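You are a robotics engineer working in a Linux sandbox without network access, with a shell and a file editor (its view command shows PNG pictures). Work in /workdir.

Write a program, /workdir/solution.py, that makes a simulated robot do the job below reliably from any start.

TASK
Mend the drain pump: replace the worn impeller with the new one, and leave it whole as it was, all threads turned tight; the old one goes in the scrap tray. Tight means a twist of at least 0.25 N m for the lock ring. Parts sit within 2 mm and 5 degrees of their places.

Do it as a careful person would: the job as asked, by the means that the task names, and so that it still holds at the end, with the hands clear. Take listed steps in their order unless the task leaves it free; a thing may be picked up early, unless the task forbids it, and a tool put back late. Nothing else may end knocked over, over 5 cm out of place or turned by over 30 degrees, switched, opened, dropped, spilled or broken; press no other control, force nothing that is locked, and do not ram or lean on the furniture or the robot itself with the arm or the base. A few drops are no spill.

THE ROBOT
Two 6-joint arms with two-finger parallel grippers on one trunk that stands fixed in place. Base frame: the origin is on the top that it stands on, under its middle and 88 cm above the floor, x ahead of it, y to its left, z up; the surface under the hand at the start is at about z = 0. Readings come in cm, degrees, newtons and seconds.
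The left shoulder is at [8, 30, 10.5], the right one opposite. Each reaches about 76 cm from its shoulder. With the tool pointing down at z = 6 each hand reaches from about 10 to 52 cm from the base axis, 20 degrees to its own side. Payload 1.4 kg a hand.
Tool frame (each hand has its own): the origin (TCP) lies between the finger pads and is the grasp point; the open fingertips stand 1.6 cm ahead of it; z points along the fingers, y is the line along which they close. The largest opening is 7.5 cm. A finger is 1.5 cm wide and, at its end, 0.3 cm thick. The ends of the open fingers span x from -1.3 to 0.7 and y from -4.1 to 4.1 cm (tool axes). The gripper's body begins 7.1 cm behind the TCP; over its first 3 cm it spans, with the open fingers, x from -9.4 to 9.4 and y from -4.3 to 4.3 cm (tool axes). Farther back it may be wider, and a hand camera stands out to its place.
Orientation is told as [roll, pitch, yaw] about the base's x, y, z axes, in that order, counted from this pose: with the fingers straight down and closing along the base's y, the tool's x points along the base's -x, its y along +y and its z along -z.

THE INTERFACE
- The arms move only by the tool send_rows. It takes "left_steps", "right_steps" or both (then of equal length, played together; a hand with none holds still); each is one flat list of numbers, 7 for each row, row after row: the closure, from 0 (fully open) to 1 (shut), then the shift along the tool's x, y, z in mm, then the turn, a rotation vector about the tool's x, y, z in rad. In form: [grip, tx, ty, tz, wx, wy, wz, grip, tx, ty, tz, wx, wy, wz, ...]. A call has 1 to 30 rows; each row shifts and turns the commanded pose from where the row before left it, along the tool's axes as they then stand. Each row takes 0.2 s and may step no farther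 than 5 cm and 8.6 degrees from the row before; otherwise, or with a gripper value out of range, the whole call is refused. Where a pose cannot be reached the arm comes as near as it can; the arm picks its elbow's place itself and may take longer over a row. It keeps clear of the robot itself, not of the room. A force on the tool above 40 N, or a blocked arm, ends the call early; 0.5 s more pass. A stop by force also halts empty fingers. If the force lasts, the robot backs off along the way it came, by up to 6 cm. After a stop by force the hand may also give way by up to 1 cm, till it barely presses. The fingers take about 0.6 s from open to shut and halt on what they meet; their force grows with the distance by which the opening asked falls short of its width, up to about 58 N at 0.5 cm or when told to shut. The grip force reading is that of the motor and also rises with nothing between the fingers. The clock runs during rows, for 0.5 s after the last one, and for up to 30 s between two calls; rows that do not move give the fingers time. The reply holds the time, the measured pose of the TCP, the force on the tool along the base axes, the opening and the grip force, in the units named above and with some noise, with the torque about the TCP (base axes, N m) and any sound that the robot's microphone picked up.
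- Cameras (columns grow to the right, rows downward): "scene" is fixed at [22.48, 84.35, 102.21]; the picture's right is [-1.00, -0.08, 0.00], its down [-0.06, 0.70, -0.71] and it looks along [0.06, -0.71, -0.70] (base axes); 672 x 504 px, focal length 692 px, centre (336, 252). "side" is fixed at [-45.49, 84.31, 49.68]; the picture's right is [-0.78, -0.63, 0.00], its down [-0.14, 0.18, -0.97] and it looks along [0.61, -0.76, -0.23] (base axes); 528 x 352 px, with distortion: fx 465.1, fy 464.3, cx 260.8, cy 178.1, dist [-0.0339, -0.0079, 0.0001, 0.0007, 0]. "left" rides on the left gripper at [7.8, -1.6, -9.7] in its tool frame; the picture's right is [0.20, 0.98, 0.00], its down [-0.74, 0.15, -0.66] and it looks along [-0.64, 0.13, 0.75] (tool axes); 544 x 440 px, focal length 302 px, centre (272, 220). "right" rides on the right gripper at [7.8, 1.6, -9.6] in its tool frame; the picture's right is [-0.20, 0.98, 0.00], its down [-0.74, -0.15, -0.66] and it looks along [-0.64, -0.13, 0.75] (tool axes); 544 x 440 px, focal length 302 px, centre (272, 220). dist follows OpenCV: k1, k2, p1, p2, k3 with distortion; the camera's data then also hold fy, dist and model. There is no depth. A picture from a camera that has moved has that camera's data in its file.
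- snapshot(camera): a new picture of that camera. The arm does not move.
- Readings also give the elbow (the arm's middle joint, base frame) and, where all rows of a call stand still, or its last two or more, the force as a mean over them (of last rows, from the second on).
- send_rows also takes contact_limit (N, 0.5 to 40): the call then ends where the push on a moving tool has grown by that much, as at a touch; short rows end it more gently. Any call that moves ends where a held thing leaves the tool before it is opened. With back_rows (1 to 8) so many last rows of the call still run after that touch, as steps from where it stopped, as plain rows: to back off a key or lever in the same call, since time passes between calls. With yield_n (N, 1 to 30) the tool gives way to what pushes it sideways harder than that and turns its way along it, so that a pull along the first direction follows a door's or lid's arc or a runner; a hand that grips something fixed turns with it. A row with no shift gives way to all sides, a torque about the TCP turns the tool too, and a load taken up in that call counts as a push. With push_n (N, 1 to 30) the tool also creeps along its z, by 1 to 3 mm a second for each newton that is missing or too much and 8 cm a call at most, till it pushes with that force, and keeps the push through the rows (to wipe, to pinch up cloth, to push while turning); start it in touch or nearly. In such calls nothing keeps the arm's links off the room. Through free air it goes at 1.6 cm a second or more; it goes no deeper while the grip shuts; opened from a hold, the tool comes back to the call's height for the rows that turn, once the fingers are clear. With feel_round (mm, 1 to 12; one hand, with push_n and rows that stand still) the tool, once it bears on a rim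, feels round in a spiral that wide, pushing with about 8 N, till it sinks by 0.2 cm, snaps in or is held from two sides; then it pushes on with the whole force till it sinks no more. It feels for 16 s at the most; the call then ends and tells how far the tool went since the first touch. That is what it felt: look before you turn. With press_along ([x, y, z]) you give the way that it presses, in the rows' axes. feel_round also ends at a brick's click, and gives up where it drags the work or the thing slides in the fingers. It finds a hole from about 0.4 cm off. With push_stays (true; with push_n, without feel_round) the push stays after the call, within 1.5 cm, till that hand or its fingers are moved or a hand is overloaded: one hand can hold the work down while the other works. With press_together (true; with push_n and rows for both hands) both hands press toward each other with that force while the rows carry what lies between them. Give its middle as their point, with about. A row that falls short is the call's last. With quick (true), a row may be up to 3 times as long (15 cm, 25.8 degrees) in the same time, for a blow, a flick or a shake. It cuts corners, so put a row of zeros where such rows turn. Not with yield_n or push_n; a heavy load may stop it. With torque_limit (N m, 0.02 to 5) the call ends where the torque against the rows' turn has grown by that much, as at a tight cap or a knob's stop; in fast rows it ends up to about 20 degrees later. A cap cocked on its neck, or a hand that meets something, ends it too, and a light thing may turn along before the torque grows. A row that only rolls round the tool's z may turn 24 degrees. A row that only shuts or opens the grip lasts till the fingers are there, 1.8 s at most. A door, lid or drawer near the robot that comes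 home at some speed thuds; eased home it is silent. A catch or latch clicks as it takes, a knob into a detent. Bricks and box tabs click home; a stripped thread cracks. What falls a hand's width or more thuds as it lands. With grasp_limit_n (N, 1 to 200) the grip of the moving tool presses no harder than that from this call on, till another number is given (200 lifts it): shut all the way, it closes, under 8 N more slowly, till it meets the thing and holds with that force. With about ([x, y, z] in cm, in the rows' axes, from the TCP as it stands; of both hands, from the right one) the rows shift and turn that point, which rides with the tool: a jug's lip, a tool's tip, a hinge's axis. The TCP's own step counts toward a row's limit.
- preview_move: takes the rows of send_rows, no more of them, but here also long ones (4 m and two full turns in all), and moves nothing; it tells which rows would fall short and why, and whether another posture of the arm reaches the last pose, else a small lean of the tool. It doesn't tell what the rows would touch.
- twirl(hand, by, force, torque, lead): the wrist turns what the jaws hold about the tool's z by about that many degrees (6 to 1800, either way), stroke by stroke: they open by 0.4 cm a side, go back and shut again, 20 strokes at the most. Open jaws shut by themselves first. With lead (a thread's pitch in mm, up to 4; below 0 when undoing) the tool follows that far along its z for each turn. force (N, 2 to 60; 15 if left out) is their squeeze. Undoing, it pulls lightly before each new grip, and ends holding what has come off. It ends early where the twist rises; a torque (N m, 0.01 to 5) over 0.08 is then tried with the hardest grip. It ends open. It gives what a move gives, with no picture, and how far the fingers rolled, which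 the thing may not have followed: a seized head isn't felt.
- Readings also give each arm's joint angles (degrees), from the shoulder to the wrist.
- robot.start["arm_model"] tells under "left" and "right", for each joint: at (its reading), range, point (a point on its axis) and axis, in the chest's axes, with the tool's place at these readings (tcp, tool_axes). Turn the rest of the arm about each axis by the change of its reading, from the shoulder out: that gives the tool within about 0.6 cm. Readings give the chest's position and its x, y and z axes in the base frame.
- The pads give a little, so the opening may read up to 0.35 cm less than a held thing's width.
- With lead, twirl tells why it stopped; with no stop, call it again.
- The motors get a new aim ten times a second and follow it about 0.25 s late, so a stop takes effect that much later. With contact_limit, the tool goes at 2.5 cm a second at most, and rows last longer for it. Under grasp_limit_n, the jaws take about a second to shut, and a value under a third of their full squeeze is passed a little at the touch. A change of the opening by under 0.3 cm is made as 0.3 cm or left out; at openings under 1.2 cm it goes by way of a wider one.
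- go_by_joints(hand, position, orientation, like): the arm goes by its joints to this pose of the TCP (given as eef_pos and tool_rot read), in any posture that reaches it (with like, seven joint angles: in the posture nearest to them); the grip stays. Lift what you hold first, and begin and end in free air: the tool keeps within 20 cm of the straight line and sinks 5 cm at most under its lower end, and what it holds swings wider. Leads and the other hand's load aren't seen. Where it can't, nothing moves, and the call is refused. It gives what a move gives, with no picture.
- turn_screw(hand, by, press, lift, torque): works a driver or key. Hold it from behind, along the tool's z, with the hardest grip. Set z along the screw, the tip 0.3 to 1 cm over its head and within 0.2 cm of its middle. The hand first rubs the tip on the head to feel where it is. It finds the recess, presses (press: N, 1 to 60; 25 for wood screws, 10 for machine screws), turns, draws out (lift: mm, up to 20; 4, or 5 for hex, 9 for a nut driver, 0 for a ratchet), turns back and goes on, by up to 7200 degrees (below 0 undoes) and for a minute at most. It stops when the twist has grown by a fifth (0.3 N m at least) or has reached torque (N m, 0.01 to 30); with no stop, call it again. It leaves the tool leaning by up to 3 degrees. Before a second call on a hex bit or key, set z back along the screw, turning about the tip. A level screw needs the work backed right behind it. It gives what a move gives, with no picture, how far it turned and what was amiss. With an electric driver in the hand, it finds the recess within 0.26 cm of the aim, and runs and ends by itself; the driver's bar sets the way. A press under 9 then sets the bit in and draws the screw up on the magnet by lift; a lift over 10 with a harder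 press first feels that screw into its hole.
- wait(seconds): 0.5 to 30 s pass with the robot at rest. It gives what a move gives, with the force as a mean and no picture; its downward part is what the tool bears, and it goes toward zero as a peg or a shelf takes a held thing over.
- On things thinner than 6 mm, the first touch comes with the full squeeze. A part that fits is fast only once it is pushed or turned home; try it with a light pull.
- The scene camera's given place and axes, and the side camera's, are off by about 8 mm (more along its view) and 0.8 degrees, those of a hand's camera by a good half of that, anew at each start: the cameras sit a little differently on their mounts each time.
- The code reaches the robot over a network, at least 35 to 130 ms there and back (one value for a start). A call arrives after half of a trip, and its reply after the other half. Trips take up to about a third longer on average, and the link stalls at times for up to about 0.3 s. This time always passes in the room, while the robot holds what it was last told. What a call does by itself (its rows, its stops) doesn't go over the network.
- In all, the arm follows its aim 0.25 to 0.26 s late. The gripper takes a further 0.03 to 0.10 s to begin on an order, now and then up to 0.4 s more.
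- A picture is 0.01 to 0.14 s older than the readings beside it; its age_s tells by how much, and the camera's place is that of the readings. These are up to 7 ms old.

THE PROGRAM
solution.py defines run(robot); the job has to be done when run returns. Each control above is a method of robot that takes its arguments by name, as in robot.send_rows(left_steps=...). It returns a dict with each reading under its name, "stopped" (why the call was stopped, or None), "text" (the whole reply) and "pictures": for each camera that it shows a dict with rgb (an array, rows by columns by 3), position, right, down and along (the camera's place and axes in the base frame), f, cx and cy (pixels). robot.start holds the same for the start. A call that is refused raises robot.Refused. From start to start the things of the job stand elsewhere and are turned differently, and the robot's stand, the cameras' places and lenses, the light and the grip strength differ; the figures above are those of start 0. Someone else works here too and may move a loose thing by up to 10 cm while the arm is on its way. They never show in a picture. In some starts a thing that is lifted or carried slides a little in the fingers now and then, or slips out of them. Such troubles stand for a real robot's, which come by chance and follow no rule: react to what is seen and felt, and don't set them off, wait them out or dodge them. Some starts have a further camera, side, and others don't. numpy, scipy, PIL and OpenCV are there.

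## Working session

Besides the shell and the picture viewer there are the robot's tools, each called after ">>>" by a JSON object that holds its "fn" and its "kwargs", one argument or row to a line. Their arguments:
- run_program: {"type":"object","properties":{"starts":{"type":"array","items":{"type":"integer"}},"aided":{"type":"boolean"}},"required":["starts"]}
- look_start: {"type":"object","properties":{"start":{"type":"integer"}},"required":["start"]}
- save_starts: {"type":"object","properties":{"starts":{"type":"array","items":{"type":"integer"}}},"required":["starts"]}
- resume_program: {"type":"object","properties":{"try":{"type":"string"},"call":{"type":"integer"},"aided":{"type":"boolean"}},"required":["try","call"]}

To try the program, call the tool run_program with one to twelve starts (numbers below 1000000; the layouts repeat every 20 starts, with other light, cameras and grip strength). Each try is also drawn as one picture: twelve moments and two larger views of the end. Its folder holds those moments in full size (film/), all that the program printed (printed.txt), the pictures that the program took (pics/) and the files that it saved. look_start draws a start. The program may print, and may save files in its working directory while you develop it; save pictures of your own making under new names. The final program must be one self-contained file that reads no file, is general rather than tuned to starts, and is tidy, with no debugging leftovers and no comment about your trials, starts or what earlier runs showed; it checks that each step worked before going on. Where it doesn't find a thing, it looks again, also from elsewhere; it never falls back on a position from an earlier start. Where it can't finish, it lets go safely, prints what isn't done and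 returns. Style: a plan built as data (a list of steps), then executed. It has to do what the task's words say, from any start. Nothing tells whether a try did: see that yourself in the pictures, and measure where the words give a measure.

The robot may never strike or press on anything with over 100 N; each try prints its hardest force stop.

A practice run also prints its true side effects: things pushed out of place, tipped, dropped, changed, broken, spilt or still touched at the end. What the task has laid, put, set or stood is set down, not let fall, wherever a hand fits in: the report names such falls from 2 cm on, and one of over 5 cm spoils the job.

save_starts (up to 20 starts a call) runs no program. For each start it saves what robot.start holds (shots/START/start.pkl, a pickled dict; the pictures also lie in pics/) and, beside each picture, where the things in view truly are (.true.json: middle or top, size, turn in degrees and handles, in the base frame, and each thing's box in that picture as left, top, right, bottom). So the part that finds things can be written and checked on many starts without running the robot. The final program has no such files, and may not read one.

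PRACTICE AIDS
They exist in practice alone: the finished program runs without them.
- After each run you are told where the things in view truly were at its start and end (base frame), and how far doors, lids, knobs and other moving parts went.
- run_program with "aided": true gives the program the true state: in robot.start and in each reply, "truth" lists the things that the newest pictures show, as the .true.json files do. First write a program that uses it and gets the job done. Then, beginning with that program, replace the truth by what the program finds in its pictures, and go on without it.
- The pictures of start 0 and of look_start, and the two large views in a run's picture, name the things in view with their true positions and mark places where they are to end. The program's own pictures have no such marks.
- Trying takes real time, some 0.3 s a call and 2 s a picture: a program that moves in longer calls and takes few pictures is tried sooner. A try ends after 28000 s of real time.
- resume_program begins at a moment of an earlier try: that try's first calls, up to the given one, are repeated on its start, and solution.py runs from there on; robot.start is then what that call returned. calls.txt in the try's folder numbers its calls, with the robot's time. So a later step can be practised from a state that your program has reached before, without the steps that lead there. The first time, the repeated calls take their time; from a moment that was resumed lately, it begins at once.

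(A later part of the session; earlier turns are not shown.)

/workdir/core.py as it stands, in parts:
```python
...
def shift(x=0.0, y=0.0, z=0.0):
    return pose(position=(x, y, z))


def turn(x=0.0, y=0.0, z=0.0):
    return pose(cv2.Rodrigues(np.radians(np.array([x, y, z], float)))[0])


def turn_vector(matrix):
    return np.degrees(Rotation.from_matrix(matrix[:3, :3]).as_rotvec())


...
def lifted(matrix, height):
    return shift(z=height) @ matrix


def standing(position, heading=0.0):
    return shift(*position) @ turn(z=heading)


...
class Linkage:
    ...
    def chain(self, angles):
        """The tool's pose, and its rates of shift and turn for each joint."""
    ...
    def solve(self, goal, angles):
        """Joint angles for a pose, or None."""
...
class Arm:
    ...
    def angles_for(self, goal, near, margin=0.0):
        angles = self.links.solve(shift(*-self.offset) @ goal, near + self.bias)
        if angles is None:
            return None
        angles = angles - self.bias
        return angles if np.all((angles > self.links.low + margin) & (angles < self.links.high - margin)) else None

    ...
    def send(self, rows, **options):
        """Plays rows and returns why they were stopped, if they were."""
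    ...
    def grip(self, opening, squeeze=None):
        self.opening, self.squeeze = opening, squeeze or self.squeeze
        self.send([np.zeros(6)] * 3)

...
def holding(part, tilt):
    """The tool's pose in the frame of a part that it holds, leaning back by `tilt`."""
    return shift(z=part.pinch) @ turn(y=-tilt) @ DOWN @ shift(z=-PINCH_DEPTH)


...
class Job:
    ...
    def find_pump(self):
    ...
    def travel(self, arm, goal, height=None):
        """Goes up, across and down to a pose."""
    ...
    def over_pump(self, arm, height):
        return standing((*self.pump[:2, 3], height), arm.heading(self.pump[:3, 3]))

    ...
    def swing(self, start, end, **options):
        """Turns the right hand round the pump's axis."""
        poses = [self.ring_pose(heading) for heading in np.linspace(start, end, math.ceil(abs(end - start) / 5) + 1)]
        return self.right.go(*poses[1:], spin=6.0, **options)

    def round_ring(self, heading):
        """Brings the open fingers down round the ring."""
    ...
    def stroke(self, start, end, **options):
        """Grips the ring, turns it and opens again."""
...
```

```bash
cd /workdir && cat dev.py lg.sh devcfg.json solution.py; ls runs | tail -20
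```

```text
import sys,json,pickle,time,os,traceback,importlib.util,numpy as np,cv2
sys.path.insert(0,'/workdir')
import core as c
np.set_printoptions(precision=2,suppress=True,linewidth=250)
CFG=json.load(open('/workdir/devcfg.json'))
OUT=open('log.txt','w')
def log(*a): print(*a,file=OUT,flush=True)
SHORT={'lock ring':'R','inlet cover':'C','coin trap':'T','worn impeller':'W','new impeller':'N','drain pump':'P','scrap tray':'S'}
STD=('time_s','left_','right_','chest','right joints','left joints')
class Proxy:
    def __init__(s,r): s.r=r;s.start=r.start;s.Refused=r.Refused;s.n=CFG.get('call',0);s.prev={};s.job=None;s.snaps=[]
    def __getattr__(s,name):
        def f(**kw):
            r=getattr(s.r,name)(**kw);s.n+=1
            T={SHORT[t['name']]:(tuple(t['centre']),t['yaw'],t['tilt']) for t in r.get('truth',[]) if t['name'] in SHORT}
            ch=' '.join(f"{k}{list(v[0])}y{v[1]:.0f}t{v[2]}" for k,v in T.items() if s.prev.get(k)!=v);s.prev.update(T)
            if name=='snapshot':
                log(f"#{s.n} snap {kw['camera']} {ch}");return r
            h='left' if 'left_steps' in kw else 'right';st=kw.get(h+'_steps',[0])
            ex=[l for l in r['text'].split('\n') if l and not l.startswith(STD)] if r['stopped'] or 'reach' in r['text'] or 'sound' in r['text'] or 'hear' in r['text'] else ''
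            fr=[f.name for f in traceback.extract_stack() if f.filename.endswith('core.py')]
            log(f"#{s.n} t{r['time_s']:.0f} {h[0]} {'/'.join(fr[-5:-2]) if fr[-2:]!=['grip','send'] else 'grip'} n{len(st)//7} p{r[h+'_eef_pos']} F{r[h+'_ft_force']} T{r[h+'_torque']} g{r[h+'_finger_gap']}/{r[h+'_gripper_force']} {ch} {ex or ''}")
            return r
        return f
NF=[0]
ofit=c.View.fit
def fit(self,pieces,guess,spread,pivot=0.0,behind=(),before=(),reach=10,**kw):
    f=ofit(self,pieces,guess,spread,pivot,behind,before,reach,**kw)
    self.__dict__.setdefault('fits',[]).append((pieces,guess,spread,pivot,behind,before,reach,f));return f
c.View.fit=fit
VIEWS=[]
olook=c.Arm.look
def look(self,*a,**k):
    v=olook(self,*a,**k);VIEWS.append((self.robot.n,v,self.mount.copy(),self.tool,self.gap,self.side,dict(self.robot.prev)));flush(2);return v
c.Arm.look=look
def flush(keep=0):
    os.makedirs('fits',exist_ok=True)
    while len(VIEWS)>keep:
        n,v,mount,tool,gap,side,truth=VIEWS.pop(0)
        pickle.dump(dict(n=n,fits=v.__dict__.get('fits',[]),mount=mount,tool=tool,gap=gap,side=side,truth=truth,rgb=(v.rgb*255+.5).astype(np.uint8),focal=v.focal,centre=v.centre,camera=v.camera),open(f'fits/{n:03d}.pkl','wb'))
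def P(T): return 'None' if T is None else f"{T[:3,3]} ax{np.degrees(T[:2,2]).round(1)}"
def wrap(name,fn):
    if not hasattr(c.Job,name): return
    o=getattr(c.Job,name)
    def w(self,*a,**k):
        r=o(self,*a,**k)
        try: log('      ',name,fn(self,r,*a))
        except Exception as e: log('      ',name,'logerr',e)
        return r
    setattr(c.Job,name,w)
def lastfit(v,n=1):
    f=max((x[-1] for x in v.fits[-n:]),key=lambda f:f.support*f.share);return f"sup{f.support:.0f} sh{f.share:.2f}"
rel=lambda j,T: None if T is None else c.shift(-j.pump[0,3],-j.pump[1,3])@T
wrap('sight_pump',lambda j,r,arm,*a: f"{lastfit(r)} off{arm.offset} bias{arm.bias[3:]} tcp{rel(j,arm.tool)[:3,3]}")
wrap('sight_load',lambda j,r,arm,*a: f"sup{r.support:.0f} sh{r.share:.2f} grasp{j.grasp[:3,3]} pitch{np.degrees(np.arcsin(j.grasp[0,2])):.1f} at{P(rel(j,arm.tool@j.grasp))}")
wrap('sight_seated',lambda j,r,*a: P(rel(j,r)))
wrap('sight_loose',lambda j,r,arm,part,v,*a: f"{part.name} {P(r)} {lastfit(v,3)}")
wrap('find_tray',lambda j,r,*a: P(j.tray))
wrap('least_tilt',lambda j,r,*a: r) if 0 else None
PARTS={p.name:p for p in(c.WORN,c.NEW,c.TRAP,c.COVER,c.RING)}
class Pk(pickle.Pickler):
    def persistent_id(s,o): return o.name if isinstance(o,c.Part) else 'robot' if isinstance(o,Proxy) else None
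def run(robot):
    px=Proxy(robot);first=0
    if CFG.get('ckpt'):
        class Un(pickle.Unpickler):
            def persistent_load(s,k): return px if k=='robot' else PARTS[k]
        first,job=Un(open('/workdir/runs/'+CFG['ckpt'],'rb')).load()
    else: job=c.Job(px)
    t0=time.time();plan=c.PLAN
    try:
        if CFG.get('script'):
            exec(open('/workdir/'+CFG['script']).read(),dict(globals(),job=job,px=px));plan=[]
        for k,(name,step,*args) in list(enumerate(plan))[first:CFG.get('stop',99)]:
            Pk(open(f'ck{k:02d}_{px.n}.pkl','wb')).dump((k,job));log('==',k,name,f'{time.time()-t0:.0f}s')
            (job.attempt(getattr(c.Job,step.__name__),*args) if hasattr(job,'attempt') else step(job,*args))
        print('done',px.n,f'{time.time()-t0:.0f}s')
    except Exception as e:
        log(traceback.format_exc());print('FAILED',px.n,repr(e))
    flush()
#!/bin/bash
# lg.sh run from to : compact log between call numbers
awk -v a=$2 -v b=$3 '/^#/{n=substr($1,2)+0} n>=a&&n<=b' runs/$1/log.txt | grep -v 'snap [a-z]* $' | sed -E 's/ off\[[^]]*\] bias\[[^]]*\]//; s/, / /g; s/ +/ /g; s/\[ /[/g; s/ \]/]/g' | cut -c1-${4:-230}
{}
import sys;sys.path.insert(0,'/workdir')
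for m in('dev','core'): sys.modules.pop(m,None)
from dev import run
009_start2
010_start0
010_start1
010_start11
010_start12
010_start14
010_start16
010_start3
010_start5
010_start6
010_start7
010_start8
010_start9
011_start0
011_start3
012_start3
013_start3
013_start9
014_start3
014_start9
```

```bash
cd /workdir && ./lg.sh 014_start3 112 135 260; cat ds.py; grep -n "def show" -A25 vis.py; ls runs/014_start3 runs/014_start9
```

```text
#112 t200 r set_down/let_go/go n5 p[22.57 -30.7 8.16] F[0.4 0.6 -1.9] T[-0.01 -0.07 0.0] g4.21/0.1 
 sight_loose coin trap [22.14 -31.31 0.63] ax[1.6 0.3] sup87 sh0.99
== 7 put the worn impeller in the scrap tray 449s
#114 t203 r survey/travel/go n12 p[28.65 -26.49 19.12] F[-1.9 -0.8 -2.0] T[0.02 0.03 0.04] g7.51/0.0 
 find_tray [38.54 -25.83 0.35] ax[0.4 0.1]
#116 t207 r lift_off/travel/go n15 p[31.28 -5.68 15.63] F[2.7 2.7 1.6] T[-0.07 0.01 -0.03] g2.41/0.1 
 sight_pump sup208 sh0.91 tcp[-0.57 -0.19 15.69]
#118 t208 r lift_off/close_on/go n4 p[31.37 -5.94 13.1] F[2.8 3.6 2.2] T[-0.01 0.08 -0.01] g2.41/0.0 
 sight_pump sup204 sh0.90 tcp[-0.67 -0.33 13.13]
#120 t210 r lift_off/close_on/go n3 p[31.32 -5.97 12.56] F[1.7 2.2 10.1] T[0.03 0.14 0.09] g2.41/0.1 
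 sight_pump sup211 sh0.92 tcp[-0.73 -0.4 12.68]
#122 t211 r lift_off/close_on/go n3 p[31.3 -5.97 12.53] F[0.5 1.5 12.8] T[0.03 0.15 0.08] g2.41/0.1 
 sight_pump sup207 sh0.90 tcp[-0.76 -0.42 12.67]
#124 t212 r lift_off/close_on/go n3 p[31.31 -5.94 12.56] F[-4.7 -4.0 3.7] T[0.01 0.09 0.06] g2.41/0.0 
 sight_pump sup213 sh0.92 tcp[-0.76 -0.42 12.68]
#126 t213 r lift_off/close_on/go n3 p[31.32 -5.93 12.56] F[-3.7 -2.6 3.1] T[-0.01 0.12 0.05] g2.43/0.3 
#127 t215 r grip n3 p[32.28 -5.29 11.9] F[-1.9 -1.4 0.1] T[-0.04 0.03 0.03] g1.21/19.5 
 sight_load sup8 sh0.20 grasp[1.01 -0.03 3.4] pitch-11.5 at[0. -0. 8.5] ax[0. 0.]
#129 t218 r lift_off/move_load/go n9 p[32.32 -5.25 14.28] F[-1.1 -0.3 -1.6] T[0.02 -0.02 -0.02] g1.19/19.2 W[32.0 -5.0 12.4]y-91t2 ['heard: pop']
#130 t220 r set_down/move_load/go n15 p[38.36 -20.37 13.77] F[2.0 -0.1 1.5] T[0.07 -0.01 -0.01] g0.0/14.2 R[22.5 -18.5 1.9]y-57t0 W[21.1 -11.1 2.0]y17t110 ['stopped in row 7 (right hand): the held thing left the tool; the commanded pose is now the measured one
Traceback (most recent call last):
 File "/workdir/dev.py" line 76 in run
 (job.attempt(getattr(c.Job,step.__name__),*args) if hasattr(job,'attempt') else step(job,*args))
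 ~~~~^^^^^^^^^^^
 File "/workdir/core.py" line 843 in scrap
 self.set_down(arm standing(position arm.heading(position)))
 ~~~~~~~~~~~~~^^^^^^^^^^^^^^^^^^^^^^^^^^^^^^^^^^^^^^^^^^^^^^^^
 File "/workdir/core.py" line 716 in set_down
 self.move_load(arm lifted(place (arm.tool @ self.grasp)[2 3] - place[2 3]) lifted(place 1.5))
 ~~~~~~~~~~~~~~^^^^^^^^^^^^^^^^^^^^^^^^^^^^^^^^^^^^^^^^^^^^^^^^^^^^^^^^^^^^^^^^^^^^^^^^^^^^^^^^^^^^^
 File "/workdir/core.py" line 697 in move_load
 self.check_load(arm arm.go(*[place @ inv(self.grasp) for place in places] **options))
 ~~~~~~~~~~~~~~~^^^^^^^^^^^^^^^^^^^^^^^^^^^^^^^^^^^^^^^^^^^^^^^^^^^^^^^^^^^^^^^^^^^^^^^^
 File "/workdir/core.py" line 648 in check_load
 raise Dropped(f"the {part.name} slipped from the fingers")
core.Dropped: the worn impeller slipped from the fingers

import pickle,numpy as np,cv2
from scipy.spatial.transform import Rotation as Rot
np.set_printoptions(precision=2,suppress=True,linewidth=200)
R0=np.diag([-1.,1,-1])
def rpy2R(r): return Rot.from_euler('xyz',r,degrees=True).as_matrix()@R0
S10=(0,1,3,5,6,7,8,9,11,12,14,16)
def load(run):
    out=[];last=None
    for tag,n,p,R,r in pickle.load(open(f'/workdir/runs/{run}/log.pkl','rb')):
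        if tag!='snap':
            last=r;continue
        if n not in r['pictures'] or last is None: continue
        out.append(dict(run=run,hand=n,pic=r['pictures'][n],p=np.array(last[n+'_eef_pos']),R=rpy2R(last[n+'_tool_rot']),gap=last[n+'_finger_gap'],
          q=np.array(last[n+'_joint angles']),cmd=(p,R),truth={t['name']:t for t in r.get('truth',last.get('truth',[]))}))
    return out
def sheet(ims,cols,path='/workdir/v/a.png'):
    ims=list(ims)
    while len(ims)%cols: ims.append(ims[0]*0)
    cv2.imwrite(path,np.vstack([np.hstack(ims[i:i+cols]) for i in range(0,len(ims),cols)]))
108:def show(view,res,crop=None,sc=2,pieces=None):
109-    im=cv2.resize((view.rgb[...,::-1]**0.8*255).astype(np.uint8),None,fx=sc,fy=sc,interpolation=cv2.INTER_CUBIC)
110-    if res:
111-      for g,n,r,t in zip(res['goal'],res['n'],res['r'],res['trust']):
112-        m=g+r*n;col=(0,255,0) if t>.3 and abs(r)<1 else (0,0,255) if t>.3 else (255,0,255)
113-        cv2.circle(im,tuple(np.round(((m+.5)*sc-.5)*16).astype(int)),16,col,-1,cv2.LINE_AA,4)
114-    for X,_,_ in pieces or []:
115-        h=cv2.convexHull(view.px(X).astype(np.float32))[:,0]
116-        cv2.polylines(im,[np.round(((h+.5)*sc-.5)*16).astype(np.int32)],True,(255,255,0),1,cv2.LINE_AA,4)
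117-    if crop: im=im[int(crop[1]*sc):int(crop[3]*sc),int(crop[0]*sc):int(crop[2]*sc)]
118-    return im
runs/014_start3:
calls.txt
ck00_0.pkl
ck01_2.pkl
ck02_4.pkl
ck03_6.pkl
ck04_56.pkl
ck05_76.pkl
ck06_96.pkl
ck07_113.pkl
film
film.png
fits
log.txt
pics
printed.txt
solution.py

runs/014_start9:
calls.txt
ck00_0.pkl
ck01_2.pkl
ck02_4.pkl
ck03_6.pkl
ck04_56.pkl
film
film.png
fits
log.txt
pics
printed.txt
solution.py
```

View /workdir/start0/pics/000_scene.png

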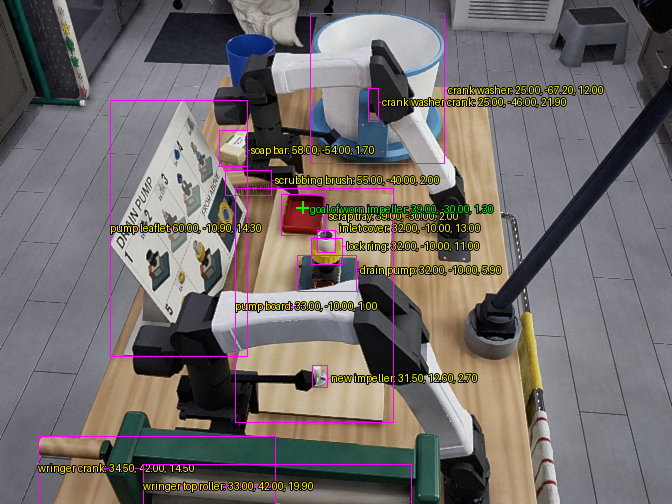

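```bash
cd /workdir && cat > ck.py <<'E'
import pickle,sys,numpy as np,core as c
np.set_printoptions(precision=2,suppress=True,linewidth=200)
PARTS={p.name:p for p in(c.WORN,c.NEW,c.TRAP,c.COVER,c.RING)}
def load(p):
    class Un(pickle.Unpickler):
        def persistent_load(s,k): return None if k=='robot' else PARTS[k]
    return Un(open('/workdir/runs/'+p,'rb')).load()
E
python -c "
import ck,glob
for f in sorted(glob.glob('runs/014_start3/ck*')):
    k,j=ck.load(f[5:]);print(k,j.right.bands.tolist() if 0 else j.right.bands.ravel(),j.right.offset,j.right.bias)
"; ./lg.sh 014_start3 56 113 200 | grep -v 'snap'; sed -n 114,120p runs/014_start3/calls.txt | cut -c1-300
```

```text
0 [0.35 0.85 1.   0.55 0.65 0.68 0.35 1.25 0.8  1.   0.65 0.68] [0. 0. 0.] [0. 0. 0. 0. 0. 0.]
1 [0.3  0.85 0.94 0.55 0.65 0.68 0.35 1.12 0.8  1.   0.65 0.68] [-1.49  0.84  0.48] [ 0.    0.    0.   -0.63  3.19 -1.38]
2 [0.3  0.85 1.01 0.55 0.65 0.68 0.31 1.08 0.8  1.09 0.65 0.68] [-1.49  0.84  0.48] [ 0.    0.    0.   -0.63  3.19 -1.38]
3 [0.3  0.85 1.01 0.55 0.65 0.68 0.31 1.08 0.8  1.09 0.65 0.68] [-1.49  0.84  0.48] [ 0.    0.    0.   -0.63  3.19 -1.38]
4 [0.32 0.87 1.63 0.52 0.57 0.85 0.24 0.96 0.75 1.29 0.65 0.67] [-1.    0.5  -0.02] [ 0.    0.    0.   -1.01  2.5  -1.32]
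5 [0.36 0.62 1.94 0.5  0.57 0.85 0.24 1.49 0.58 1.48 0.6  0.74] [-0.92  0.49  0.04] [ 0.    0.    0.   -0.66  2.93 -1.09]
6 [0.4  0.37 2.32 0.5  0.59 0.85 0.24 1.94 0.33 1.64 0.56 0.74] [-1.21  0.32  0.03] [ 0.    0.    0.   -1.2   2.95 -1.54]
7 [0.4  0.25 2.78 0.5  0.6  0.85 0.24 2.31 0.33 1.93 0.56 0.75] [-1.05  0.41  0.01] [ 0.    0.    0.   -0.86  2.9  -1.3 ]
 sight_pump sup297 sh0.83 tcp[0.43 0.37 12.73]
 sight_seated [0.09 -0. 10.49] ax[0.3 0.7]
== 4 set the lock ring aside 313s
#57 t134 r lift_off/travel/go n9 p[32.16 -5.47 18.69] F[2.1 1.9 2.4] T[0.0 0.03 -0.07] g7.51/0.1 
 sight_pump sup201 sh0.81 tcp[0.29 0. 18.71]
#59 t136 r lift_off/close_on/go n7 p[32.0 -5.32 13.96] F[4.2 2.9 1.8] T[-0.04 0.04 -0.06] g7.51/0.0 
 sight_pump sup236 sh0.77 tcp[0.15 0.09 13.95]
#61 t137 r lift_off/close_on/go n3 p[32.08 -5.27 12.67] F[4.3 3.1 1.7] T[-0.03 0.05 -0.02] g7.51/0.0 
 sight_pump sup245 sh0.75 tcp[0.22 0.15 12.66]
#63 t138 r lift_off/close_on/go n3 p[32.01 -5.31 12.02] F[3.9 1.5 0.4] T[-0.03 0.03 -0.06] g7.51/0.0 
 sight_pump sup258 sh0.77 tcp[0.14 0.08 12.01]
#65 t140 r lift_off/close_on/go n3 p[31.9 -5.45 12.03] F[3.2 1.0 1.7] T[0.05 -0.03 0.01] g7.51/0.1 
 sight_pump sup256 sh0.76 tcp[0.04 0. 12.05]
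#67 t141 r lift_off/close_on/go n3 p[31.91 -5.51 12.04] F[2.9 1.6 1.6] T[0.01 0.04 -0.02] g7.51/0.1 
#68 t143 r grip n3 p[31.89 -5.48 12.03] F[1.8 1.1 0.7] T[-0.01 0.05 -0.01] g5.81/16.2 
 sight_load sup56 sh0.51 grasp[0.28 0.01 1.43] pitch-12.6 at[0.03 -0. 10.59] ax[0.5 0.6]
#70 t146 r lift_off/move_load/go n12 p[32.28 -5.16 17.63] F[-2.5 -1.8 -2.1] T[0.0 -0.03 -0.02] g5.81/16.3 T[32.1 -5.0 11.6]y-90t0 C[32.1 -5.0 13.0]y-90t0 R[32.4 -4.6 17.3]y-50t1 
#71 t150 r set_down/move_load/go n15 p[22.73 -18.41 3.42] F[-0.3 1.0 1.6] T[-0.06 0.07 -0.04] g5.81/16.3 R[23.0 -18.2 3.2]y-60t0 
 sight_load sup78 sh0.73 grasp[0.25 0.01 1.42] pitch-12.2 at[-9.21 -13.06 1.99] ax[0.6 0.1]
#73 t152 r set_down/move_load/go n7 p[22.63 -18.55 2.43] F[-3.8 2.6 16.6] T[-0.54 -0.19 -0.12] g5.8/16.9 R[22.8 -18.4 2.2]y-60t1 
#74 t154 r grip n3 p[22.22 -17.99 2.6] F[-5.3 2.4 18.0] T[-0.6 -0.3 -0.06] g7.45/0.0 R[22.7 -18.3 1.9]y-60t0 
#75 t155 r set_down/let_go/go n5 p[22.42 -17.72 6.14] F[0.2 -0.2 -1.9] T[0.05 -0.03 0.0] g7.51/0.1 
 sight_loose lock ring [22.34 -18.58 0.68] ax[0.1 0.3] sup118 sh0.86
== 5 set the inlet cover aside 364s
#77 t159 r lift_off/travel/go n16 p[32.02 -5.45 17.78] F[2.2 2.0 2.4] T[-0.03 0.06 -0.07] g5.0/0.0 
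 sight_pump sup274 sh0.91 tcp[0.06 -0.02 17.8]
#79 t160 r lift_off/close_on/go n4 p[32.12 -5.33 15.67] F[3.1 1.8 2.4] T[-0.04 0.04 0.01] g5.0/0.2 
 sight_pump sup303 sh0.90 tcp[0.19 0.11 15.64]
#81 t162 r lift_off/close_on/go n4 p[32.01 -5.38 14.11] F[3.7 2.6 1.7] T[-0.03 0.05 0.02] g5.0/0.1 
 sight_pump sup310 sh0.81 tcp[0.1 0.04 14.09]
#83 t163 r lift_off/close_on/go n3 p[32.0 -5.39 13.55] F[3.9 3.1 1.2] T[-0.05 0.06 0.04] g5.0/0.0 
 sight_pump sup300 sh0.80 tcp[0.05 0.01 13.54]
#85 t164 r lift_off/close_on/go n3 p[31.94 -5.43 13.62] F[3.7 3.2 1.9] T[-0.02 0.05 0.05] g5.0/0.1 
 sight_pump sup295 sh0.80 tcp[-0.02 -0.02 13.61]
#87 t166 r lift_off/close_on/go n3 p[31.95 -5.46 13.62] F[2.7 3.9 1.6] T[0.02 0.03 -0.01] g5.0/0.2 
#88 t168 r grip n3 p[31.94 -5.48 13.61] F[2.2 2.6 2.1] T[0.03 0.05 0.01] g3.1/17.2 
 sight_load sup87 sh0.61 grasp[0.36 0.02 2.18] pitch-6.9 at[-0.04 -0.06 11.39] ax[-1.8 -1.4]
#90 t171 r lift_off/move_load/go n8 p[32.39 -5.13 16.71] F[-3.5 -2.6 -2.7] T[0.02 -0.06 -0.04] g3.1/16.9 C[32.4 -4.5 16.1]y-90t2 
#91 t174 r set_down/move_load/go n16 p[28.79 -24.16 4.17] F[0.7 0.1 1.7] T[-0.02 0.03 -0.02] g3.1/17.2 C[28.9 -24.2 3.7]y-121t3 
 sight_load sup110 sh0.80 grasp[0.29 -0. 2.39] pitch-8.2 at[-3.54 -19.22 1.72] ax[2.2 0.6]
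#93 t176 r set_down/move_load/go n6 p[28.35 -24.26 3.15] F[0.1 0.4 6.6] T[-0.04 -0.03 -0.04] g3.1/16.4 C[28.4 -24.3 2.8]y-121t1 
#94 t178 r grip n3 p[29.04 -24.15 2.99] F[0.9 -0.3 0.7] T[-0.04 0.04 -0.02] g5.0/0.0 C[28.4 -24.3 2.7]y-121t0 R[22.8 -18.3 1.9]y-60t0 
#95 t179 r set_down/let_go/go n5 p[29.38 -23.96 6.58] F[-0.5 -0.5 -2.4] T[0.0 -0.05 0.05] g5.0/0.1 
 sight_loose inlet cover [27.88 -24.67 0.68] ax[-0.6 0.4] sup143 sh0.81
== 6 set the coin trap aside 409s
#97 t184 r lift_off/travel/go n18 p[32.02 -5.23 15.35] F[3.2 2.8 2.8] T[-0.05 0.02 -0.06] g4.1/0.1 
 sight_pump sup238 sh0.90 tcp[0.16 0.17 15.31]
#99 t185 r lift_off/close_on/go n3 p[31.97 -5.34 14.68] F[3.5 2.8 1.2] T[0.0 0.04 -0.06] g4.1/0.1 
 sight_pump sup255 sh0.90 tcp[0.06 0.09 14.64]
#101 t186 r lift_off/close_on/go n3 p[31.99 -5.39 13.38] F[4.0 3.5 2.1] T[0.0 0.05 -0.03] g4.1/0.1 
 sight_pump sup246 sh0.89 tcp[0.05 0.06 13.33]
#103 t187 r lift_off/close_on/go n3 p[31.84 -5.52 12.97] F[2.4 1.9 2.4] T[-0.03 0.02 -0.04] g4.1/0.0 
 sight_pump sup240 sh0.87 tcp[-0.09 -0.09 12.94]
#105 t190 r grip n3 p[31.93 -5.51 12.96] F[2.7 2.3 2.1] T[0.01 0.03 -0.05] g2.3/16.7 
 sight_load sup74 sh0.84 grasp[0.44 0.03 2.51] pitch-9.2 at[-0.03 -0.07 10.39] ax[-0.4 -0.3]
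#107 t192 r lift_off/move_load/go n6 p[32.21 -5.24 15.06] F[-4.5 -3.8 -3.1] T[0.02 -0.06 -0.03] g2.3/16.5 T[32.3 -4.7 13.8]y-90t1 
#108 t196 r set_down/move_load/go n19 p[22.56 -30.7 5.26] F[0.0 1.8 1.1] T[0.01 0.06 -0.03] g2.3/16.3 T[22.6 -31.0 4.1]y-139t4 ["right hand out of reach approached as far as the arm can: row 17 (row 1
 sight_load sup72 sh0.83 grasp[0.28 0.02 2.67] pitch-7.4 at[-9.9 -25.77 2.54] ax[-0.6 -0.]
#110 t197 r set_down/move_load/go n8 p[22.75 -30.72 5.25] F[0.2 0.3 1.9] T[-0.01 0.05 -0.04] g2.3/16.2 T[22.8 -31.0 4.1]y-139t4 ["right hand out of reach approached as far as the arm can: row 1 (row 1
#111 t198 r grip n3 p[22.73 -30.71 5.21] F[0.1 0.2 1.4] T[-0.02 0.07 -0.02] g4.21/0.1 T[22.9 -31.0 2.2]y-139t0 
#112 t200 r set_down/let_go/go n5 p[22.57 -30.7 8.16] F[0.4 0.6 -1.9] T[-0.01 -0.07 0.0] g4.21/0.1 
 sight_loose coin trap [22.14 -31.31 0.63] ax[1.6 0.3] sup87 sh0.99
== 7 put the worn impeller in the scrap tray 449s
114 202.6 s send_rows
115 202.7 s snapshot
116 206.8 s send_rows
117 206.8 s snapshot
118 208.2 s send_rows
119 208.3 s snapshot
120 209.5 s send_rows
```

```bash
cd /workdir && cat > s1.py <<'E'
import numpy as np,pickle
arm=job.right
REC=[]
osend=px.r.send_rows
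def pv(tag):
    r=px.r.preview_move(right_steps=[0,0,0,0,0,0,0])
    log(tag,'believed',arm.command[:3,3],c.Rotation.from_matrix((arm.command@c.DOWN)[:3,:3]).as_euler('xyz',degrees=True),'|',r['text'][:600],{k:v for k,v in r.items() if k not in('text','pictures','truth')})
pv('start')
A=c.standing((31,-7,17),45)@c.turn(y=-20)@c.DOWN
B=c.standing((30,-26,12),10)@c.turn(y=-12)@c.DOWN
arm.go(A);pv('A')
r=px.r.preview_move(right_steps=[0,0,0,300,0,0,0]);log(r['text'])
r=px.r.preview_move(right_steps=[0,200,0,0,0,0,0]);log(r['text'])
for i in range(5):
    arm.bands=c.DEAD_BANDS.copy()
    arm.go(c.lifted(B,5),B);log('B lag',arm.links.solve(arm.command,arm.angles)-arm.angles)
    arm.bands=c.DEAD_BANDS.copy()
    arm.go(c.lifted(B,5),c.lifted(A,2),A);log('A lag',arm.links.solve(arm.command,arm.angles)-arm.angles)
for i in range(4):
    arm.grip(0,20);arm.grip(5);log('grip lag',arm.links.solve(arm.command,arm.angles)-arm.angles)
for i in range(5):
    arm.bands=c.DEAD_BANDS.copy()
    arm.go(c.lifted(A,2));
    arm.bands=c.DEAD_BANDS.copy()
    arm.go(A);log('A lag',arm.links.solve(arm.command,arm.angles)-arm.angles)
pv('end')
E
echo '{"script":"s1.py"}' > devcfg.json
```

```text
(no output)
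```

>>> {"fn": "run_program", "kwargs": {
  "starts": [3],
  "aided": true
}}

```text
start 3: the program ran to its end; ended at 70 s after 34 calls; force stops 0; side effects: none; picture: runs/015_start3/film.png
truly, at the start (base frame, cm): coin trap middle [32.0, -5.0, 11.6], turned -90.0 degrees; inlet cover middle [32.0, -5.0, 13.0], turned -90.0 degrees; new impeller middle [30.3, 11.4, 2.7], turned -39.0 degrees; lock ring middle [32.0, -5.0, 11.0], turned -90.0 degrees; scrap top [39.0, -25.0, 1.3], turned -90.0 degrees; scrap tray middle [39.0, -25.0, 2.0], turned -90.0 degrees; wringer crank middle [34.5, 47.0, 14.5], turned to 0.0 degrees (shut 0.0, open 360.0); scrubbing brush middle [55.0, -35.0, 2.0], turned -165.0 degrees; wringer top roller middle [33.0, 47.0, 19.9], turned to -0.0 degrees (shut 0.0, open 360.0); crank washer crank middle [25.0, -41.0, 21.9], turned to -0.0 degrees (shut 0.0, open 360.0); drain pump middle [32.0, -5.0, 5.9], turned -90.0 degrees; pump board middle [33.0, -5.0, 1.0], turned -90.0 degrees; soap bar middle [58.0, -49.0, 1.7], turned -110.0 degrees; pump leaflet middle [57.0, -5.0, 14.3], turned -90.0 degrees; drawer unit top drawer middle [46.2, -47.0, -14.3], slid to 0.0 (shut 0.0, open 42.0); crank washer middle [25.0, -62.2, 12.0], turned 90.0 degrees
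truly, at the end (base frame, cm): inlet cover middle [32.0, -5.0, 13.0], turned -90.0 degrees; new impeller middle [30.3, 11.4, 2.7], turned -39.0 degrees; lock ring middle [32.0, -5.0, 11.0], turned -90.0 degrees; scrap top [39.0, -25.0, 1.3], turned -90.0 degrees; drain pump middle [32.0, -5.0, 5.9], turned -90.0 degrees; pump board middle [33.0, -5.0, 1.0], turned -90.0 degrees; wringer crank middle [34.5, 47.0, 14.5], turned to 0.0 degrees (shut 0.0, open 360.0); wringer top roller middle [33.0, 47.0, 19.9], turned to -0.0 degrees (shut 0.0, open 360.0); scrap tray middle [39.0, -25.0, 2.0], turned -90.0 degrees; pump leaflet middle [57.0, -5.0, 14.3], turned -90.0 degrees; crank washer crank middle [25.0, -41.0, 21.9], turned to -0.0 degrees (shut 0.0, open 360.0); scrubbing brush middle [55.0, -35.0, 2.0], turned -165.0 degrees
truly, parts that move: wringer crank turns from 0 (shut) to 360 (open) degrees: 0 at the start, 0 to 0 on the way, 0 at the end; wringer top roller turns from 0 (shut) to 360 (open) degrees: -0 at the start, -0 to -0 on the way, -0 at the end; crank washer crank turns from 0 (shut) to 360 (open) degrees: -0 at the start, -0 to -0 on the way, -0 at the end; drawer unit top drawer slides from 0 (shut) to 420 (open) mm: 0 at the start, 0 to 0 on the way, 0 at the end
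done 29 82s
```

```bash
cd /workdir && cut -c1-700 runs/015_start3/log.txt | grep -v '^#' 
```

```text
start believed [ 39.87 -29.36  12.08] [ 0.7  0.9 -0.5] | every row is in reach {'stopped': None, 'every row is in reach': ''}
A believed [31.46 -6.62 17.92] [ -1.06 -22.52  46.13] | every row is in reach {'stopped': None, 'every row is in reach': ''}
every row is in reach
right hand would fall short: row 1 (row 1: the arm would meet the robot's body; short by 0.8 cm and 0.0 degrees; no clear posture reaches the last pose from here; it does with the tool turned by [-14.0, 0.0, -4.0] degrees about the base axes)
B lag [-0.25 -0.9   0.79 -1.04  0.21 -0.88]
A lag [ 0.4  -1.12  0.42 -0.86 -0.38 -0.72]
B lag [-0.01 -0.64  0.61 -0.91  0.34 -0.74]
A lag [ 0.16 -1.04  1.07 -1.28 -0.45 -0.95]
B lag [-0.39 -1.03  1.1  -1.02  0.28 -1.01]
A lag [ 0.46 -1.3   0.93 -0.99 -0.45 -0.95]
B lag [-0.13 -1.36  1.38 -1.18  0.29 -0.95]
A lag [ 0.55 -1.01  0.88 -0.93 -0.38 -0.78]
B lag [-0.15 -0.8   0.65 -0.7   0.41 -0.88]
A lag [ 0.32 -1.21  0.97 -1.13 -0.3  -0.8 ]
grip lag [ 0.2  -0.91  0.23 -0.58 -0.3  -0.82]
grip lag [ 0.17 -0.86  0.15 -0.56 -0.28 -0.75]
grip lag [ 0.25 -0.86  0.13 -0.53 -0.25 -0.68]
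grip lag [ 0.22 -0.83  0.09 -0.53 -0.26 -0.7 ]
A lag [ 0.11 -1.26  0.66 -1.15 -0.49 -0.73]
A lag [ 0.22 -1.09  0.65 -0.92 -0.23 -0.11]
A lag [ 0.33 -1.38  0.9  -0.98 -0.5  -0.43]
A lag [ 0.34 -1.26  0.76 -0.96 -0.38 -0.37]
A lag [ 0.41 -1.39  0.93 -1.1  -0.35 -0.2 ]
end believed [30.72 -6.79 17.26] [  0.4  -21.27  45.54] | every row is in reach {'stopped': None, 'every row is in reach': ''}
```

```bash
cd /workdir && cut -c1-200 runs/015_start3/log.txt | grep '^#' | sed -n 9,24p; ./lg.sh 014_start3 6 40 200 | grep -v 'snap' | grep -v sight
```

```text
#9 t28 r go n13 p[30.99, -7.05, 17.08] F[1.8, 1.5, 2.6] T[-0.06, 0.04, -0.08] g7.51/0.1  
#10 t31 r go n12 p[29.99, -26.14, 12.02] F[2.4, 0.5, 1.9] T[0.01, 0.05, -0.05] g7.51/0.0  
#11 t34 r go n13 p[30.86, -6.95, 17.0] F[2.4, 1.5, 1.7] T[0.0, 0.06, -0.03] g7.51/0.0  
#12 t40 r grip n3 p[30.78, -6.94, 16.83] F[2.0, 1.0, 1.1] T[-0.06, 0.02, -0.07] g0.0/0.0  
#13 t42 r grip n3 p[30.77, -6.94, 16.83] F[1.4, 1.3, 2.0] T[-0.04, 0.0, -0.02] g4.97/0.0  
#14 t46 r grip n3 p[30.75, -6.94, 16.82] F[2.2, 2.6, 1.7] T[-0.03, 0.03, -0.04] g0.0/0.1  
#15 t47 r grip n3 p[30.74, -6.94, 16.82] F[1.7, 1.3, 2.3] T[-0.05, 0.05, -0.03] g4.97/0.0  
#16 t51 r grip n3 p[30.75, -6.95, 16.81] F[1.4, 1.4, 1.4] T[-0.03, 0.0, -0.05] g0.0/20.0  
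#17 t53 r grip n3 p[30.77, -6.97, 16.81] F[0.8, 1.7, 1.2] T[-0.03, 0.03, -0.04] g4.99/0.1  
#18 t57 r grip n3 p[30.76, -6.97, 16.81] F[1.2, 0.9, 1.3] T[-0.05, 0.04, -0.07] g0.0/12.3  
#19 t58 r grip n3 p[30.75, -6.97, 16.81] F[1.5, 1.0, 0.8] T[-0.02, -0.01, -0.07] g5.02/0.1  
#20 t60 r go n3 p[31.13, -6.96, 19.01] F[-3.2, -1.7, -2.6] T[0.06, -0.07, 0.01] g5.02/0.1  
#21 t61 r go n3 p[30.81, -7.06, 16.81] F[2.2, 2.0, 1.6] T[-0.06, 0.04, -0.04] g5.02/0.1  
#22 t62 r go n3 p[31.19, -6.94, 18.93] F[-2.7, -1.7, -2.0] T[0.07, -0.01, 0.0] g5.02/0.1  
#23 t63 r go n3 p[30.85, -6.99, 16.92] F[2.6, 2.1, 1.1] T[-0.1, 0.06, -0.01] g5.02/0.1  
#24 t64 r go n3 p[31.18, -6.99, 18.85] F[-2.5, -2.7, -2.2] T[0.02, -0.04, -0.02] g5.02/0.1  
== 3 undo the lock ring 21s
#7 t19 r round_ring/travel/go n14 p[32.11 -5.95 18.79] F[2.2 2.0 2.1] T[-0.06 0.03 -0.05] g7.51/0.2 
#9 t20 r undo_ring/round_ring/go n5 p[31.87 -5.6 14.51] F[0.7 0.2 2.4] T[-0.02 0.03 0.03] g7.51/0.1 
#11 t22 r undo_ring/round_ring/go n5 p[31.96 -5.48 12.3] F[-3.2 -2.5 -2.4] T[0.05 -0.04 0.04] g7.51/0.1 
#13 t24 r round_ring/swing/go n5 p[31.88 -5.5 12.23] F[1.3 1.8 1.2] T[0.01 0.01 0.04] g7.51/0.0 
#15 t25 r undo_ring/stroke/go n3 p[31.99 -5.59 12.25] F[-5.3 -2.9 -2.5] T[0.04 0.0 0.03] g7.51/0.0 
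#16 t27 r grip n3 p[32.02 -5.57 12.3] F[-3.0 -1.9 1.8] T[0.13 -0.02 0.05] g5.78/30.2 
#17 t32 r stroke/swing/go n24 p[31.86 -5.8 12.09] F[-0.2 1.0 1.1] T[0.46 -0.3 -0.08] g5.78/30.9 R[32.0 -5.0 11.1]y18t0 
#18 t34 r grip n3 p[31.99 -5.81 11.97] F[1.6 2.6 0.9] T[0.01 0.05 -0.05] g7.49/0.0 
#19 t39 r undo_ring/swing/go n24 p[32.08 -5.47 12.42] F[0.6 0.9 0.5] T[0.02 -0.05 0.03] g7.49/0.1 
#21 t40 r undo_ring/stroke/go n3 p[31.99 -5.47 12.3] F[3.6 2.0 1.3] T[-0.07 0.03 0.02] g7.49/0.0 
#22 t42 r grip n3 p[32.0 -5.48 12.3] F[4.1 3.5 3.4] T[-0.13 0.03 0.05] g5.76/30.2 
#23 t48 r stroke/swing/go n24 p[31.85 -5.82 12.04] F[1.2 0.0 1.8] T[0.43 -0.26 -0.11] g5.76/30.7 R[32.0 -5.0 11.2]y127t0 
#24 t49 r grip n3 p[31.88 -5.78 12.04] F[1.4 1.9 2.0] T[-0.01 0.03 -0.06] g7.45/0.0 
#25 t54 r undo_ring/swing/go n24 p[32.08 -5.56 12.49] F[1.7 1.9 1.9] T[0.02 0.01 0.04] g7.45/0.0 
#27 t56 r undo_ring/stroke/go n3 p[32.03 -5.45 12.42] F[3.5 1.5 1.4] T[-0.01 0.02 0.02] g7.45/0.0 
#28 t58 r grip n3 p[32.05 -5.46 12.43] F[3.3 1.9 3.4] T[0.11 0.15 0.07] g5.81/31.8 
#29 t63 r stroke/swing/go n24 p[31.84 -5.81 12.19] F[0.0 0.0 2.7] T[0.32 -0.11 -0.09] g5.8/31.4 R[32.0 -5.0 11.3]y-125t0 
#30 t64 r grip n3 p[31.99 -5.65 11.93] F[2.1 2.0 1.3] T[-0.04 0.04 -0.07] g7.51/0.0 
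#31 t70 r undo_ring/swing/go n24 p[32.24 -5.47 12.53] F[0.0 2.0 1.8] T[0.01 -0.01 0.03] g7.51/0.1 
#33 t71 r undo_ring/stroke/go n3 p[32.07 -5.33 12.49] F[1.7 1.6 1.8] T[-0.06 0.02 0.02] g7.51/0.1 
#34 t73 r grip n3 p[32.07 -5.33 12.49] F[2.3 0.5 1.3] T[-0.07 0.07 -0.05] g5.8/32.3 
#35 t78 r stroke/swing/go n24 p[31.78 -5.74 12.24] F[0.7 1.6 2.8] T[0.23 -0.12 -0.1] g5.8/33.1 R[32.0 -5.0 11.4]y-16t0 
#36 t80 r grip n3 p[31.99 -5.67 12.25] F[1.0 1.8 1.8] T[0.0 0.05 -0.03] g7.49/0.1 
#37 t85 r undo_ring/swing/go n24 p[32.18 -5.49 12.67] F[0.2 0.3 0.4] T[0.03 -0.03 0.05] g7.49/0.0 
#39 t86 r undo_ring/stroke/go n3 p[32.16 -5.34 12.67] F[2.7 1.6 1.5] T[-0.02 -0.02 0.03] g7.49/0.1 
#40 t88 r grip n3 p[32.15 -5.34 12.65] F[2.8 2.4 3.9] T[0.01 0.09 0.03] g5.78/30.2 
```

```bash
cd /workdir && cat > s1.py <<'E'
import numpy as np,pickle
arm=job.right
REC=[]
otake=c.Arm.take
def take(self,reply):
    r=otake(self,reply);REC.append((px.n,self.angles.copy(),self.command.copy(),reply['right_ft_force'],reply['right_torque'],reply['text']));return r
c.Arm.take=take
class Fix(np.ndarray):
    def __iadd__(s,o): return s
ofollow=c.Arm.follow
def follow(self,*a,**k):
    r=ofollow(self,*a,**k);self.bands=c.DEAD_BANDS.copy();return r
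c.Arm.follow=follow
job.find_pump()
A=job.over_pump(arm,c.RING.entry+1.2)@c.holding(c.RING,20)
def probe(tag):
    L=[]
    arm.go(A)
    for i in range(2):
        arm.go(c.lifted(A,2));L.append(arm.links.solve(arm.command,arm.angles)-arm.angles)
        arm.go(A,rest=3);L.append(arm.links.solve(arm.command,arm.angles)-arm.angles)
    log('PROBE',tag,np.mean(L,0),np.mean(L[1::2],0))
job.travel(arm,A)
probe('first')
job.round_ring(35)
for i in range(2): job.swing(35,145);job.swing(145,35)
probe('free swings')
job.round_ring(35)
for i in range(3): arm.grip(0,35);arm.grip(7.5)
probe('grips')
job.round_ring(35)
for i in range(2): job.stroke(35,145);job.swing(145,35)
probe('strokes')
pickle.dump(REC,open('rec.pkl','wb'))
E
echo '{"script":"s1.py"}' > devcfg.json
```

```text
(no output)
```

>>> {"fn": "run_program", "kwargs": {
  "starts": [3],
  "aided": true
}}

```text
start 3: the program ran to its end; ended at 120 s after 64 calls; force stops 0; side effects: none; picture: runs/016_start3/film.png
truly, at the start (base frame, cm): coin trap middle [32.0, -5.0, 11.6], turned -90.0 degrees; inlet cover middle [32.0, -5.0, 13.0], turned -90.0 degrees; new impeller middle [30.3, 11.4, 2.7], turned -39.0 degrees; lock ring middle [32.0, -5.0, 11.0], turned -90.0 degrees; scrap top [39.0, -25.0, 1.3], turned -90.0 degrees; scrap tray middle [39.0, -25.0, 2.0], turned -90.0 degrees; wringer crank middle [34.5, 47.0, 14.5], turned to 0.0 degrees (shut 0.0, open 360.0); scrubbing brush middle [55.0, -35.0, 2.0], turned -165.0 degrees; wringer top roller middle [33.0, 47.0, 19.9], turned to -0.0 degrees (shut 0.0, open 360.0); crank washer crank middle [25.0, -41.0, 21.9], turned to -0.0 degrees (shut 0.0, open 360.0); drain pump middle [32.0, -5.0, 5.9], turned -90.0 degrees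; pump board middle [33.0, -5.0, 1.0], turned -90.0 degrees; soap bar middle [58.0, -49.0, 1.7], turned -110.0 degrees; pump leaflet middle [57.0, -5.0, 14.3], turned -90.0 degrees; drawer unit top drawer middle [46.2, -47.0, -14.3], slid to 0.0 (shut 0.0, open 42.0); crank washer middle [25.0, -62.2, 12.0], turned 90.0 degrees
truly, at the end (base frame, cm): coin trap middle [32.0, -5.0, 11.6], turned -90.0 degrees; inlet cover middle [32.0, -5.0, 13.0], turned -90.0 degrees; new impeller middle [30.3, 11.4, 2.7], turned -39.0 degrees; lock ring middle [32.0, -5.0, 11.2], turned 128.0 degrees; scrap top [39.0, -25.0, 1.3], turned -90.0 degrees; drain pump middle [32.0, -5.0, 5.9], turned -90.0 degrees; pump board middle [33.0, -5.0, 1.0], turned -90.0 degrees; wringer crank middle [34.5, 47.0, 14.5], turned to 0.0 degrees (shut 0.0, open 360.0); wringer top roller middle [33.0, 47.0, 19.9], turned to -0.0 degrees (shut 0.0, open 360.0); pump leaflet middle [57.0, -5.0, 14.3], turned -90.0 degrees; scrap tray middle [39.0, -25.0, 2.0], turned -90.0 degrees; crank washer crank middle [25.0, -41.0, 21.9], turned to -0.0 degrees (shut 0.0, open 360.0); scrubbing brush middle [55.0, -35.0, 2.0], turned -165.0 degrees
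truly, parts that move: wringer crank turns from 0 (shut) to 360 (open) degrees: 0 at the start, 0 to 0 on the way, 0 at the end; wringer top roller turns from 0 (shut) to 360 (open) degrees: -0 at the start, -0 to -0 on the way, -0 at the end; crank washer crank turns from 0 (shut) to 360 (open) degrees: -0 at the start, -0 to -0 on the way, -0 at the end; drawer unit top drawer slides from 0 (shut) to 420 (open) mm: 0 at the start, 0 to 0 on the way, 0 at the end
done 64 223s
```

```bash
cd /workdir && grep PROBE runs/016_start3/log.txt; tail -3 runs/016_start3/log.txt | cut -c1-300
```

```text
PROBE first [ 0.04 -0.22  0.05 -0.17  0.04 -0.45] [ 0.24 -1.6   1.18 -1.45  0.51 -0.38]
PROBE free swings [ 0.68 -0.41  0.1   0.04  0.77  0.59] [ 0.67 -1.67  1.17 -1.2   0.74  0.56]
PROBE grips [ 0.6  -0.44  0.33 -0.19  0.47  0.28] [ 0.57 -1.45  1.12 -1.21  0.37  0.  ]
PROBE strokes [ 0.7  -1.04  0.52  0.06  0.15  0.27] [ 0.7  -2.16  1.39 -0.95  0.44  0.47]
#63 t119 r go n3 p[32.05, -5.53, 19.64] F[-2.1, -2.1, -2.7] T[0.06, -0.06, -0.03] g7.45/0.1  
#64 t120 r go n4 p[31.88, -5.72, 17.58] F[2.2, 1.9, 2.0] T[0.01, 0.05, -0.04] g7.45/0.1  
PROBE strokes [ 0.7  -1.04  0.52  0.06  0.15  0.27] [ 0.7  -2.16  1.39 -0.95  0.44  0.47]
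```

```bash
cd /workdir && cat > s1.py <<'E'
import numpy as np,pickle
arm=job.right
ofollow=c.Arm.follow
def follow(self,*a,**k):
    r=ofollow(self,*a,**k);self.bands=c.DEAD_BANDS.copy();return r
c.Arm.follow=follow
A=c.standing((33,-22,13),20)@c.turn(y=-8)@c.DOWN
def play(rows):
    for r in rows: arm.command=arm.command@c.shift(*np.array(r[:3])/10)@c.turn(*np.degrees(r[3:]))
    arm.send([np.array(r,float) for r in rows])
def probe(tag):
    q=arm.angles_for(A,arm.links.home);L=[]
    for s in(1,-1,1):
        arm.follow([q+s*2.0*np.array([1,1,-1,1,1,1])],rest=2);L.append(arm.links.solve(arm.command,arm.angles)-arm.angles)
    m=(L[1]+L[2])/2
    log('PROBE',tag,m,arm.links.chain(q)[1]@m)
arm.go(A);probe('first');probe('again')
play([[0,0,-.3,0,0,0]]*60);probe('tiny z')
play([[0,0,-.04,0,0,0]]*90);probe('tinier z')
play([[0,0,-.3,0,0,.04]]*30+[[0,0,-.3,0,0,-.04]]*30);probe('tiny z+roll')
play([[0,0,0,0,0,.08]]*15+[[0,0,0,0,0,-.08]]*15);probe('roll')
play([[0,0,0,0,.0004,0]]*90);probe('tiny pitch')
play([[0,0,0,0,.002,.08]]*15+[[0,0,0,0,.002,-.08]]*15);probe('tiny pitch+roll')
T=c.shift(x=2)@c.turn(z=8);I=np.linalg.inv(T);row=lambda T:list(np.r_[10*T[:3,3],np.radians(c.turn_vector(T))])
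play([row(T),row(I)]*5);probe('order')
E
echo '{"script":"s1.py"}' > devcfg.json
```

```text
(no output)
```

>>> {"fn": "run_program", "kwargs": {
  "starts": [3],
  "aided": true
}}

```text
start 3: the program ran to its end; ended at 116 s after 41 calls; force stops 0; side effects: none; picture: runs/017_start3/film.png
truly, at the start (base frame, cm): coin trap middle [32.0, -5.0, 11.6], turned -90.0 degrees; inlet cover middle [32.0, -5.0, 13.0], turned -90.0 degrees; new impeller middle [30.3, 11.4, 2.7], turned -39.0 degrees; lock ring middle [32.0, -5.0, 11.0], turned -90.0 degrees; scrap top [39.0, -25.0, 1.3], turned -90.0 degrees; scrap tray middle [39.0, -25.0, 2.0], turned -90.0 degrees; wringer crank middle [34.5, 47.0, 14.5], turned to 0.0 degrees (shut 0.0, open 360.0); scrubbing brush middle [55.0, -35.0, 2.0], turned -165.0 degrees; wringer top roller middle [33.0, 47.0, 19.9], turned to -0.0 degrees (shut 0.0, open 360.0); crank washer crank middle [25.0, -41.0, 21.9], turned to -0.0 degrees (shut 0.0, open 360.0); drain pump middle [32.0, -5.0, 5.9], turned -90.0 degrees; pump board middle [33.0, -5.0, 1.0], turned -90.0 degrees; soap bar middle [58.0, -49.0, 1.7], turned -110.0 degrees; pump leaflet middle [57.0, -5.0, 14.3], turned -90.0 degrees; drawer unit top drawer middle [46.2, -47.0, -14.3], slid to 0.0 (shut 0.0, open 42.0); crank washer middle [25.0, -62.2, 12.0], turned 90.0 degrees
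truly, at the end (base frame, cm): coin trap middle [32.0, -5.0, 11.6], turned -90.0 degrees; inlet cover middle [32.0, -5.0, 13.0], turned -90.0 degrees; new impeller middle [30.3, 11.4, 2.7], turned -39.0 degrees; lock ring middle [32.0, -5.0, 11.0], turned -90.0 degrees; scrap top [39.0, -25.0, 1.3], turned -90.0 degrees; scrap tray middle [39.0, -25.0, 2.0], turned -90.0 degrees; wringer crank middle [34.5, 47.0, 14.5], turned to 0.0 degrees (shut 0.0, open 360.0); drain pump middle [32.0, -5.0, 5.9], turned -90.0 degrees; pump board middle [33.0, -5.0, 1.0], turned -90.0 degrees; wringer top roller middle [33.0, 47.0, 19.9], turned to -0.0 degrees (shut 0.0, open 360.0); crank washer crank middle [25.0, -41.0, 21.9], turned to -0.0 degrees (shut 0.0, open 360.0); scrubbing brush middle [55.0, -35.0, 2.0], turned -165.0 degrees; pump leaflet middle [57.0, -5.0, 14.3], turned -90.0 degrees; soap bar middle [58.0, -49.0, 1.7], turned -110.0 degrees; drawer unit top drawer middle [46.2, -47.0, -14.3], slid to 0.0 (shut 0.0, open 42.0); crank washer middle [25.0, -62.2, 12.0], turned 90.0 degrees
truly, parts that move: wringer crank turns from 0 (shut) to 360 (open) degrees: 0 at the start, 0 to 0 on the way, 0 at the end; wringer top roller turns from 0 (shut) to 360 (open) degrees: -0 at the start, -0 to -0 on the way, -0 at the end; crank washer crank turns from 0 (shut) to 360 (open) degrees: -0 at the start, -0 to -0 on the way, -0 at the end; drawer unit top drawer slides from 0 (shut) to 420 (open) mm: 0 at the start, 0 to 0 on the way, 0 at the end
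done 41 124s
```

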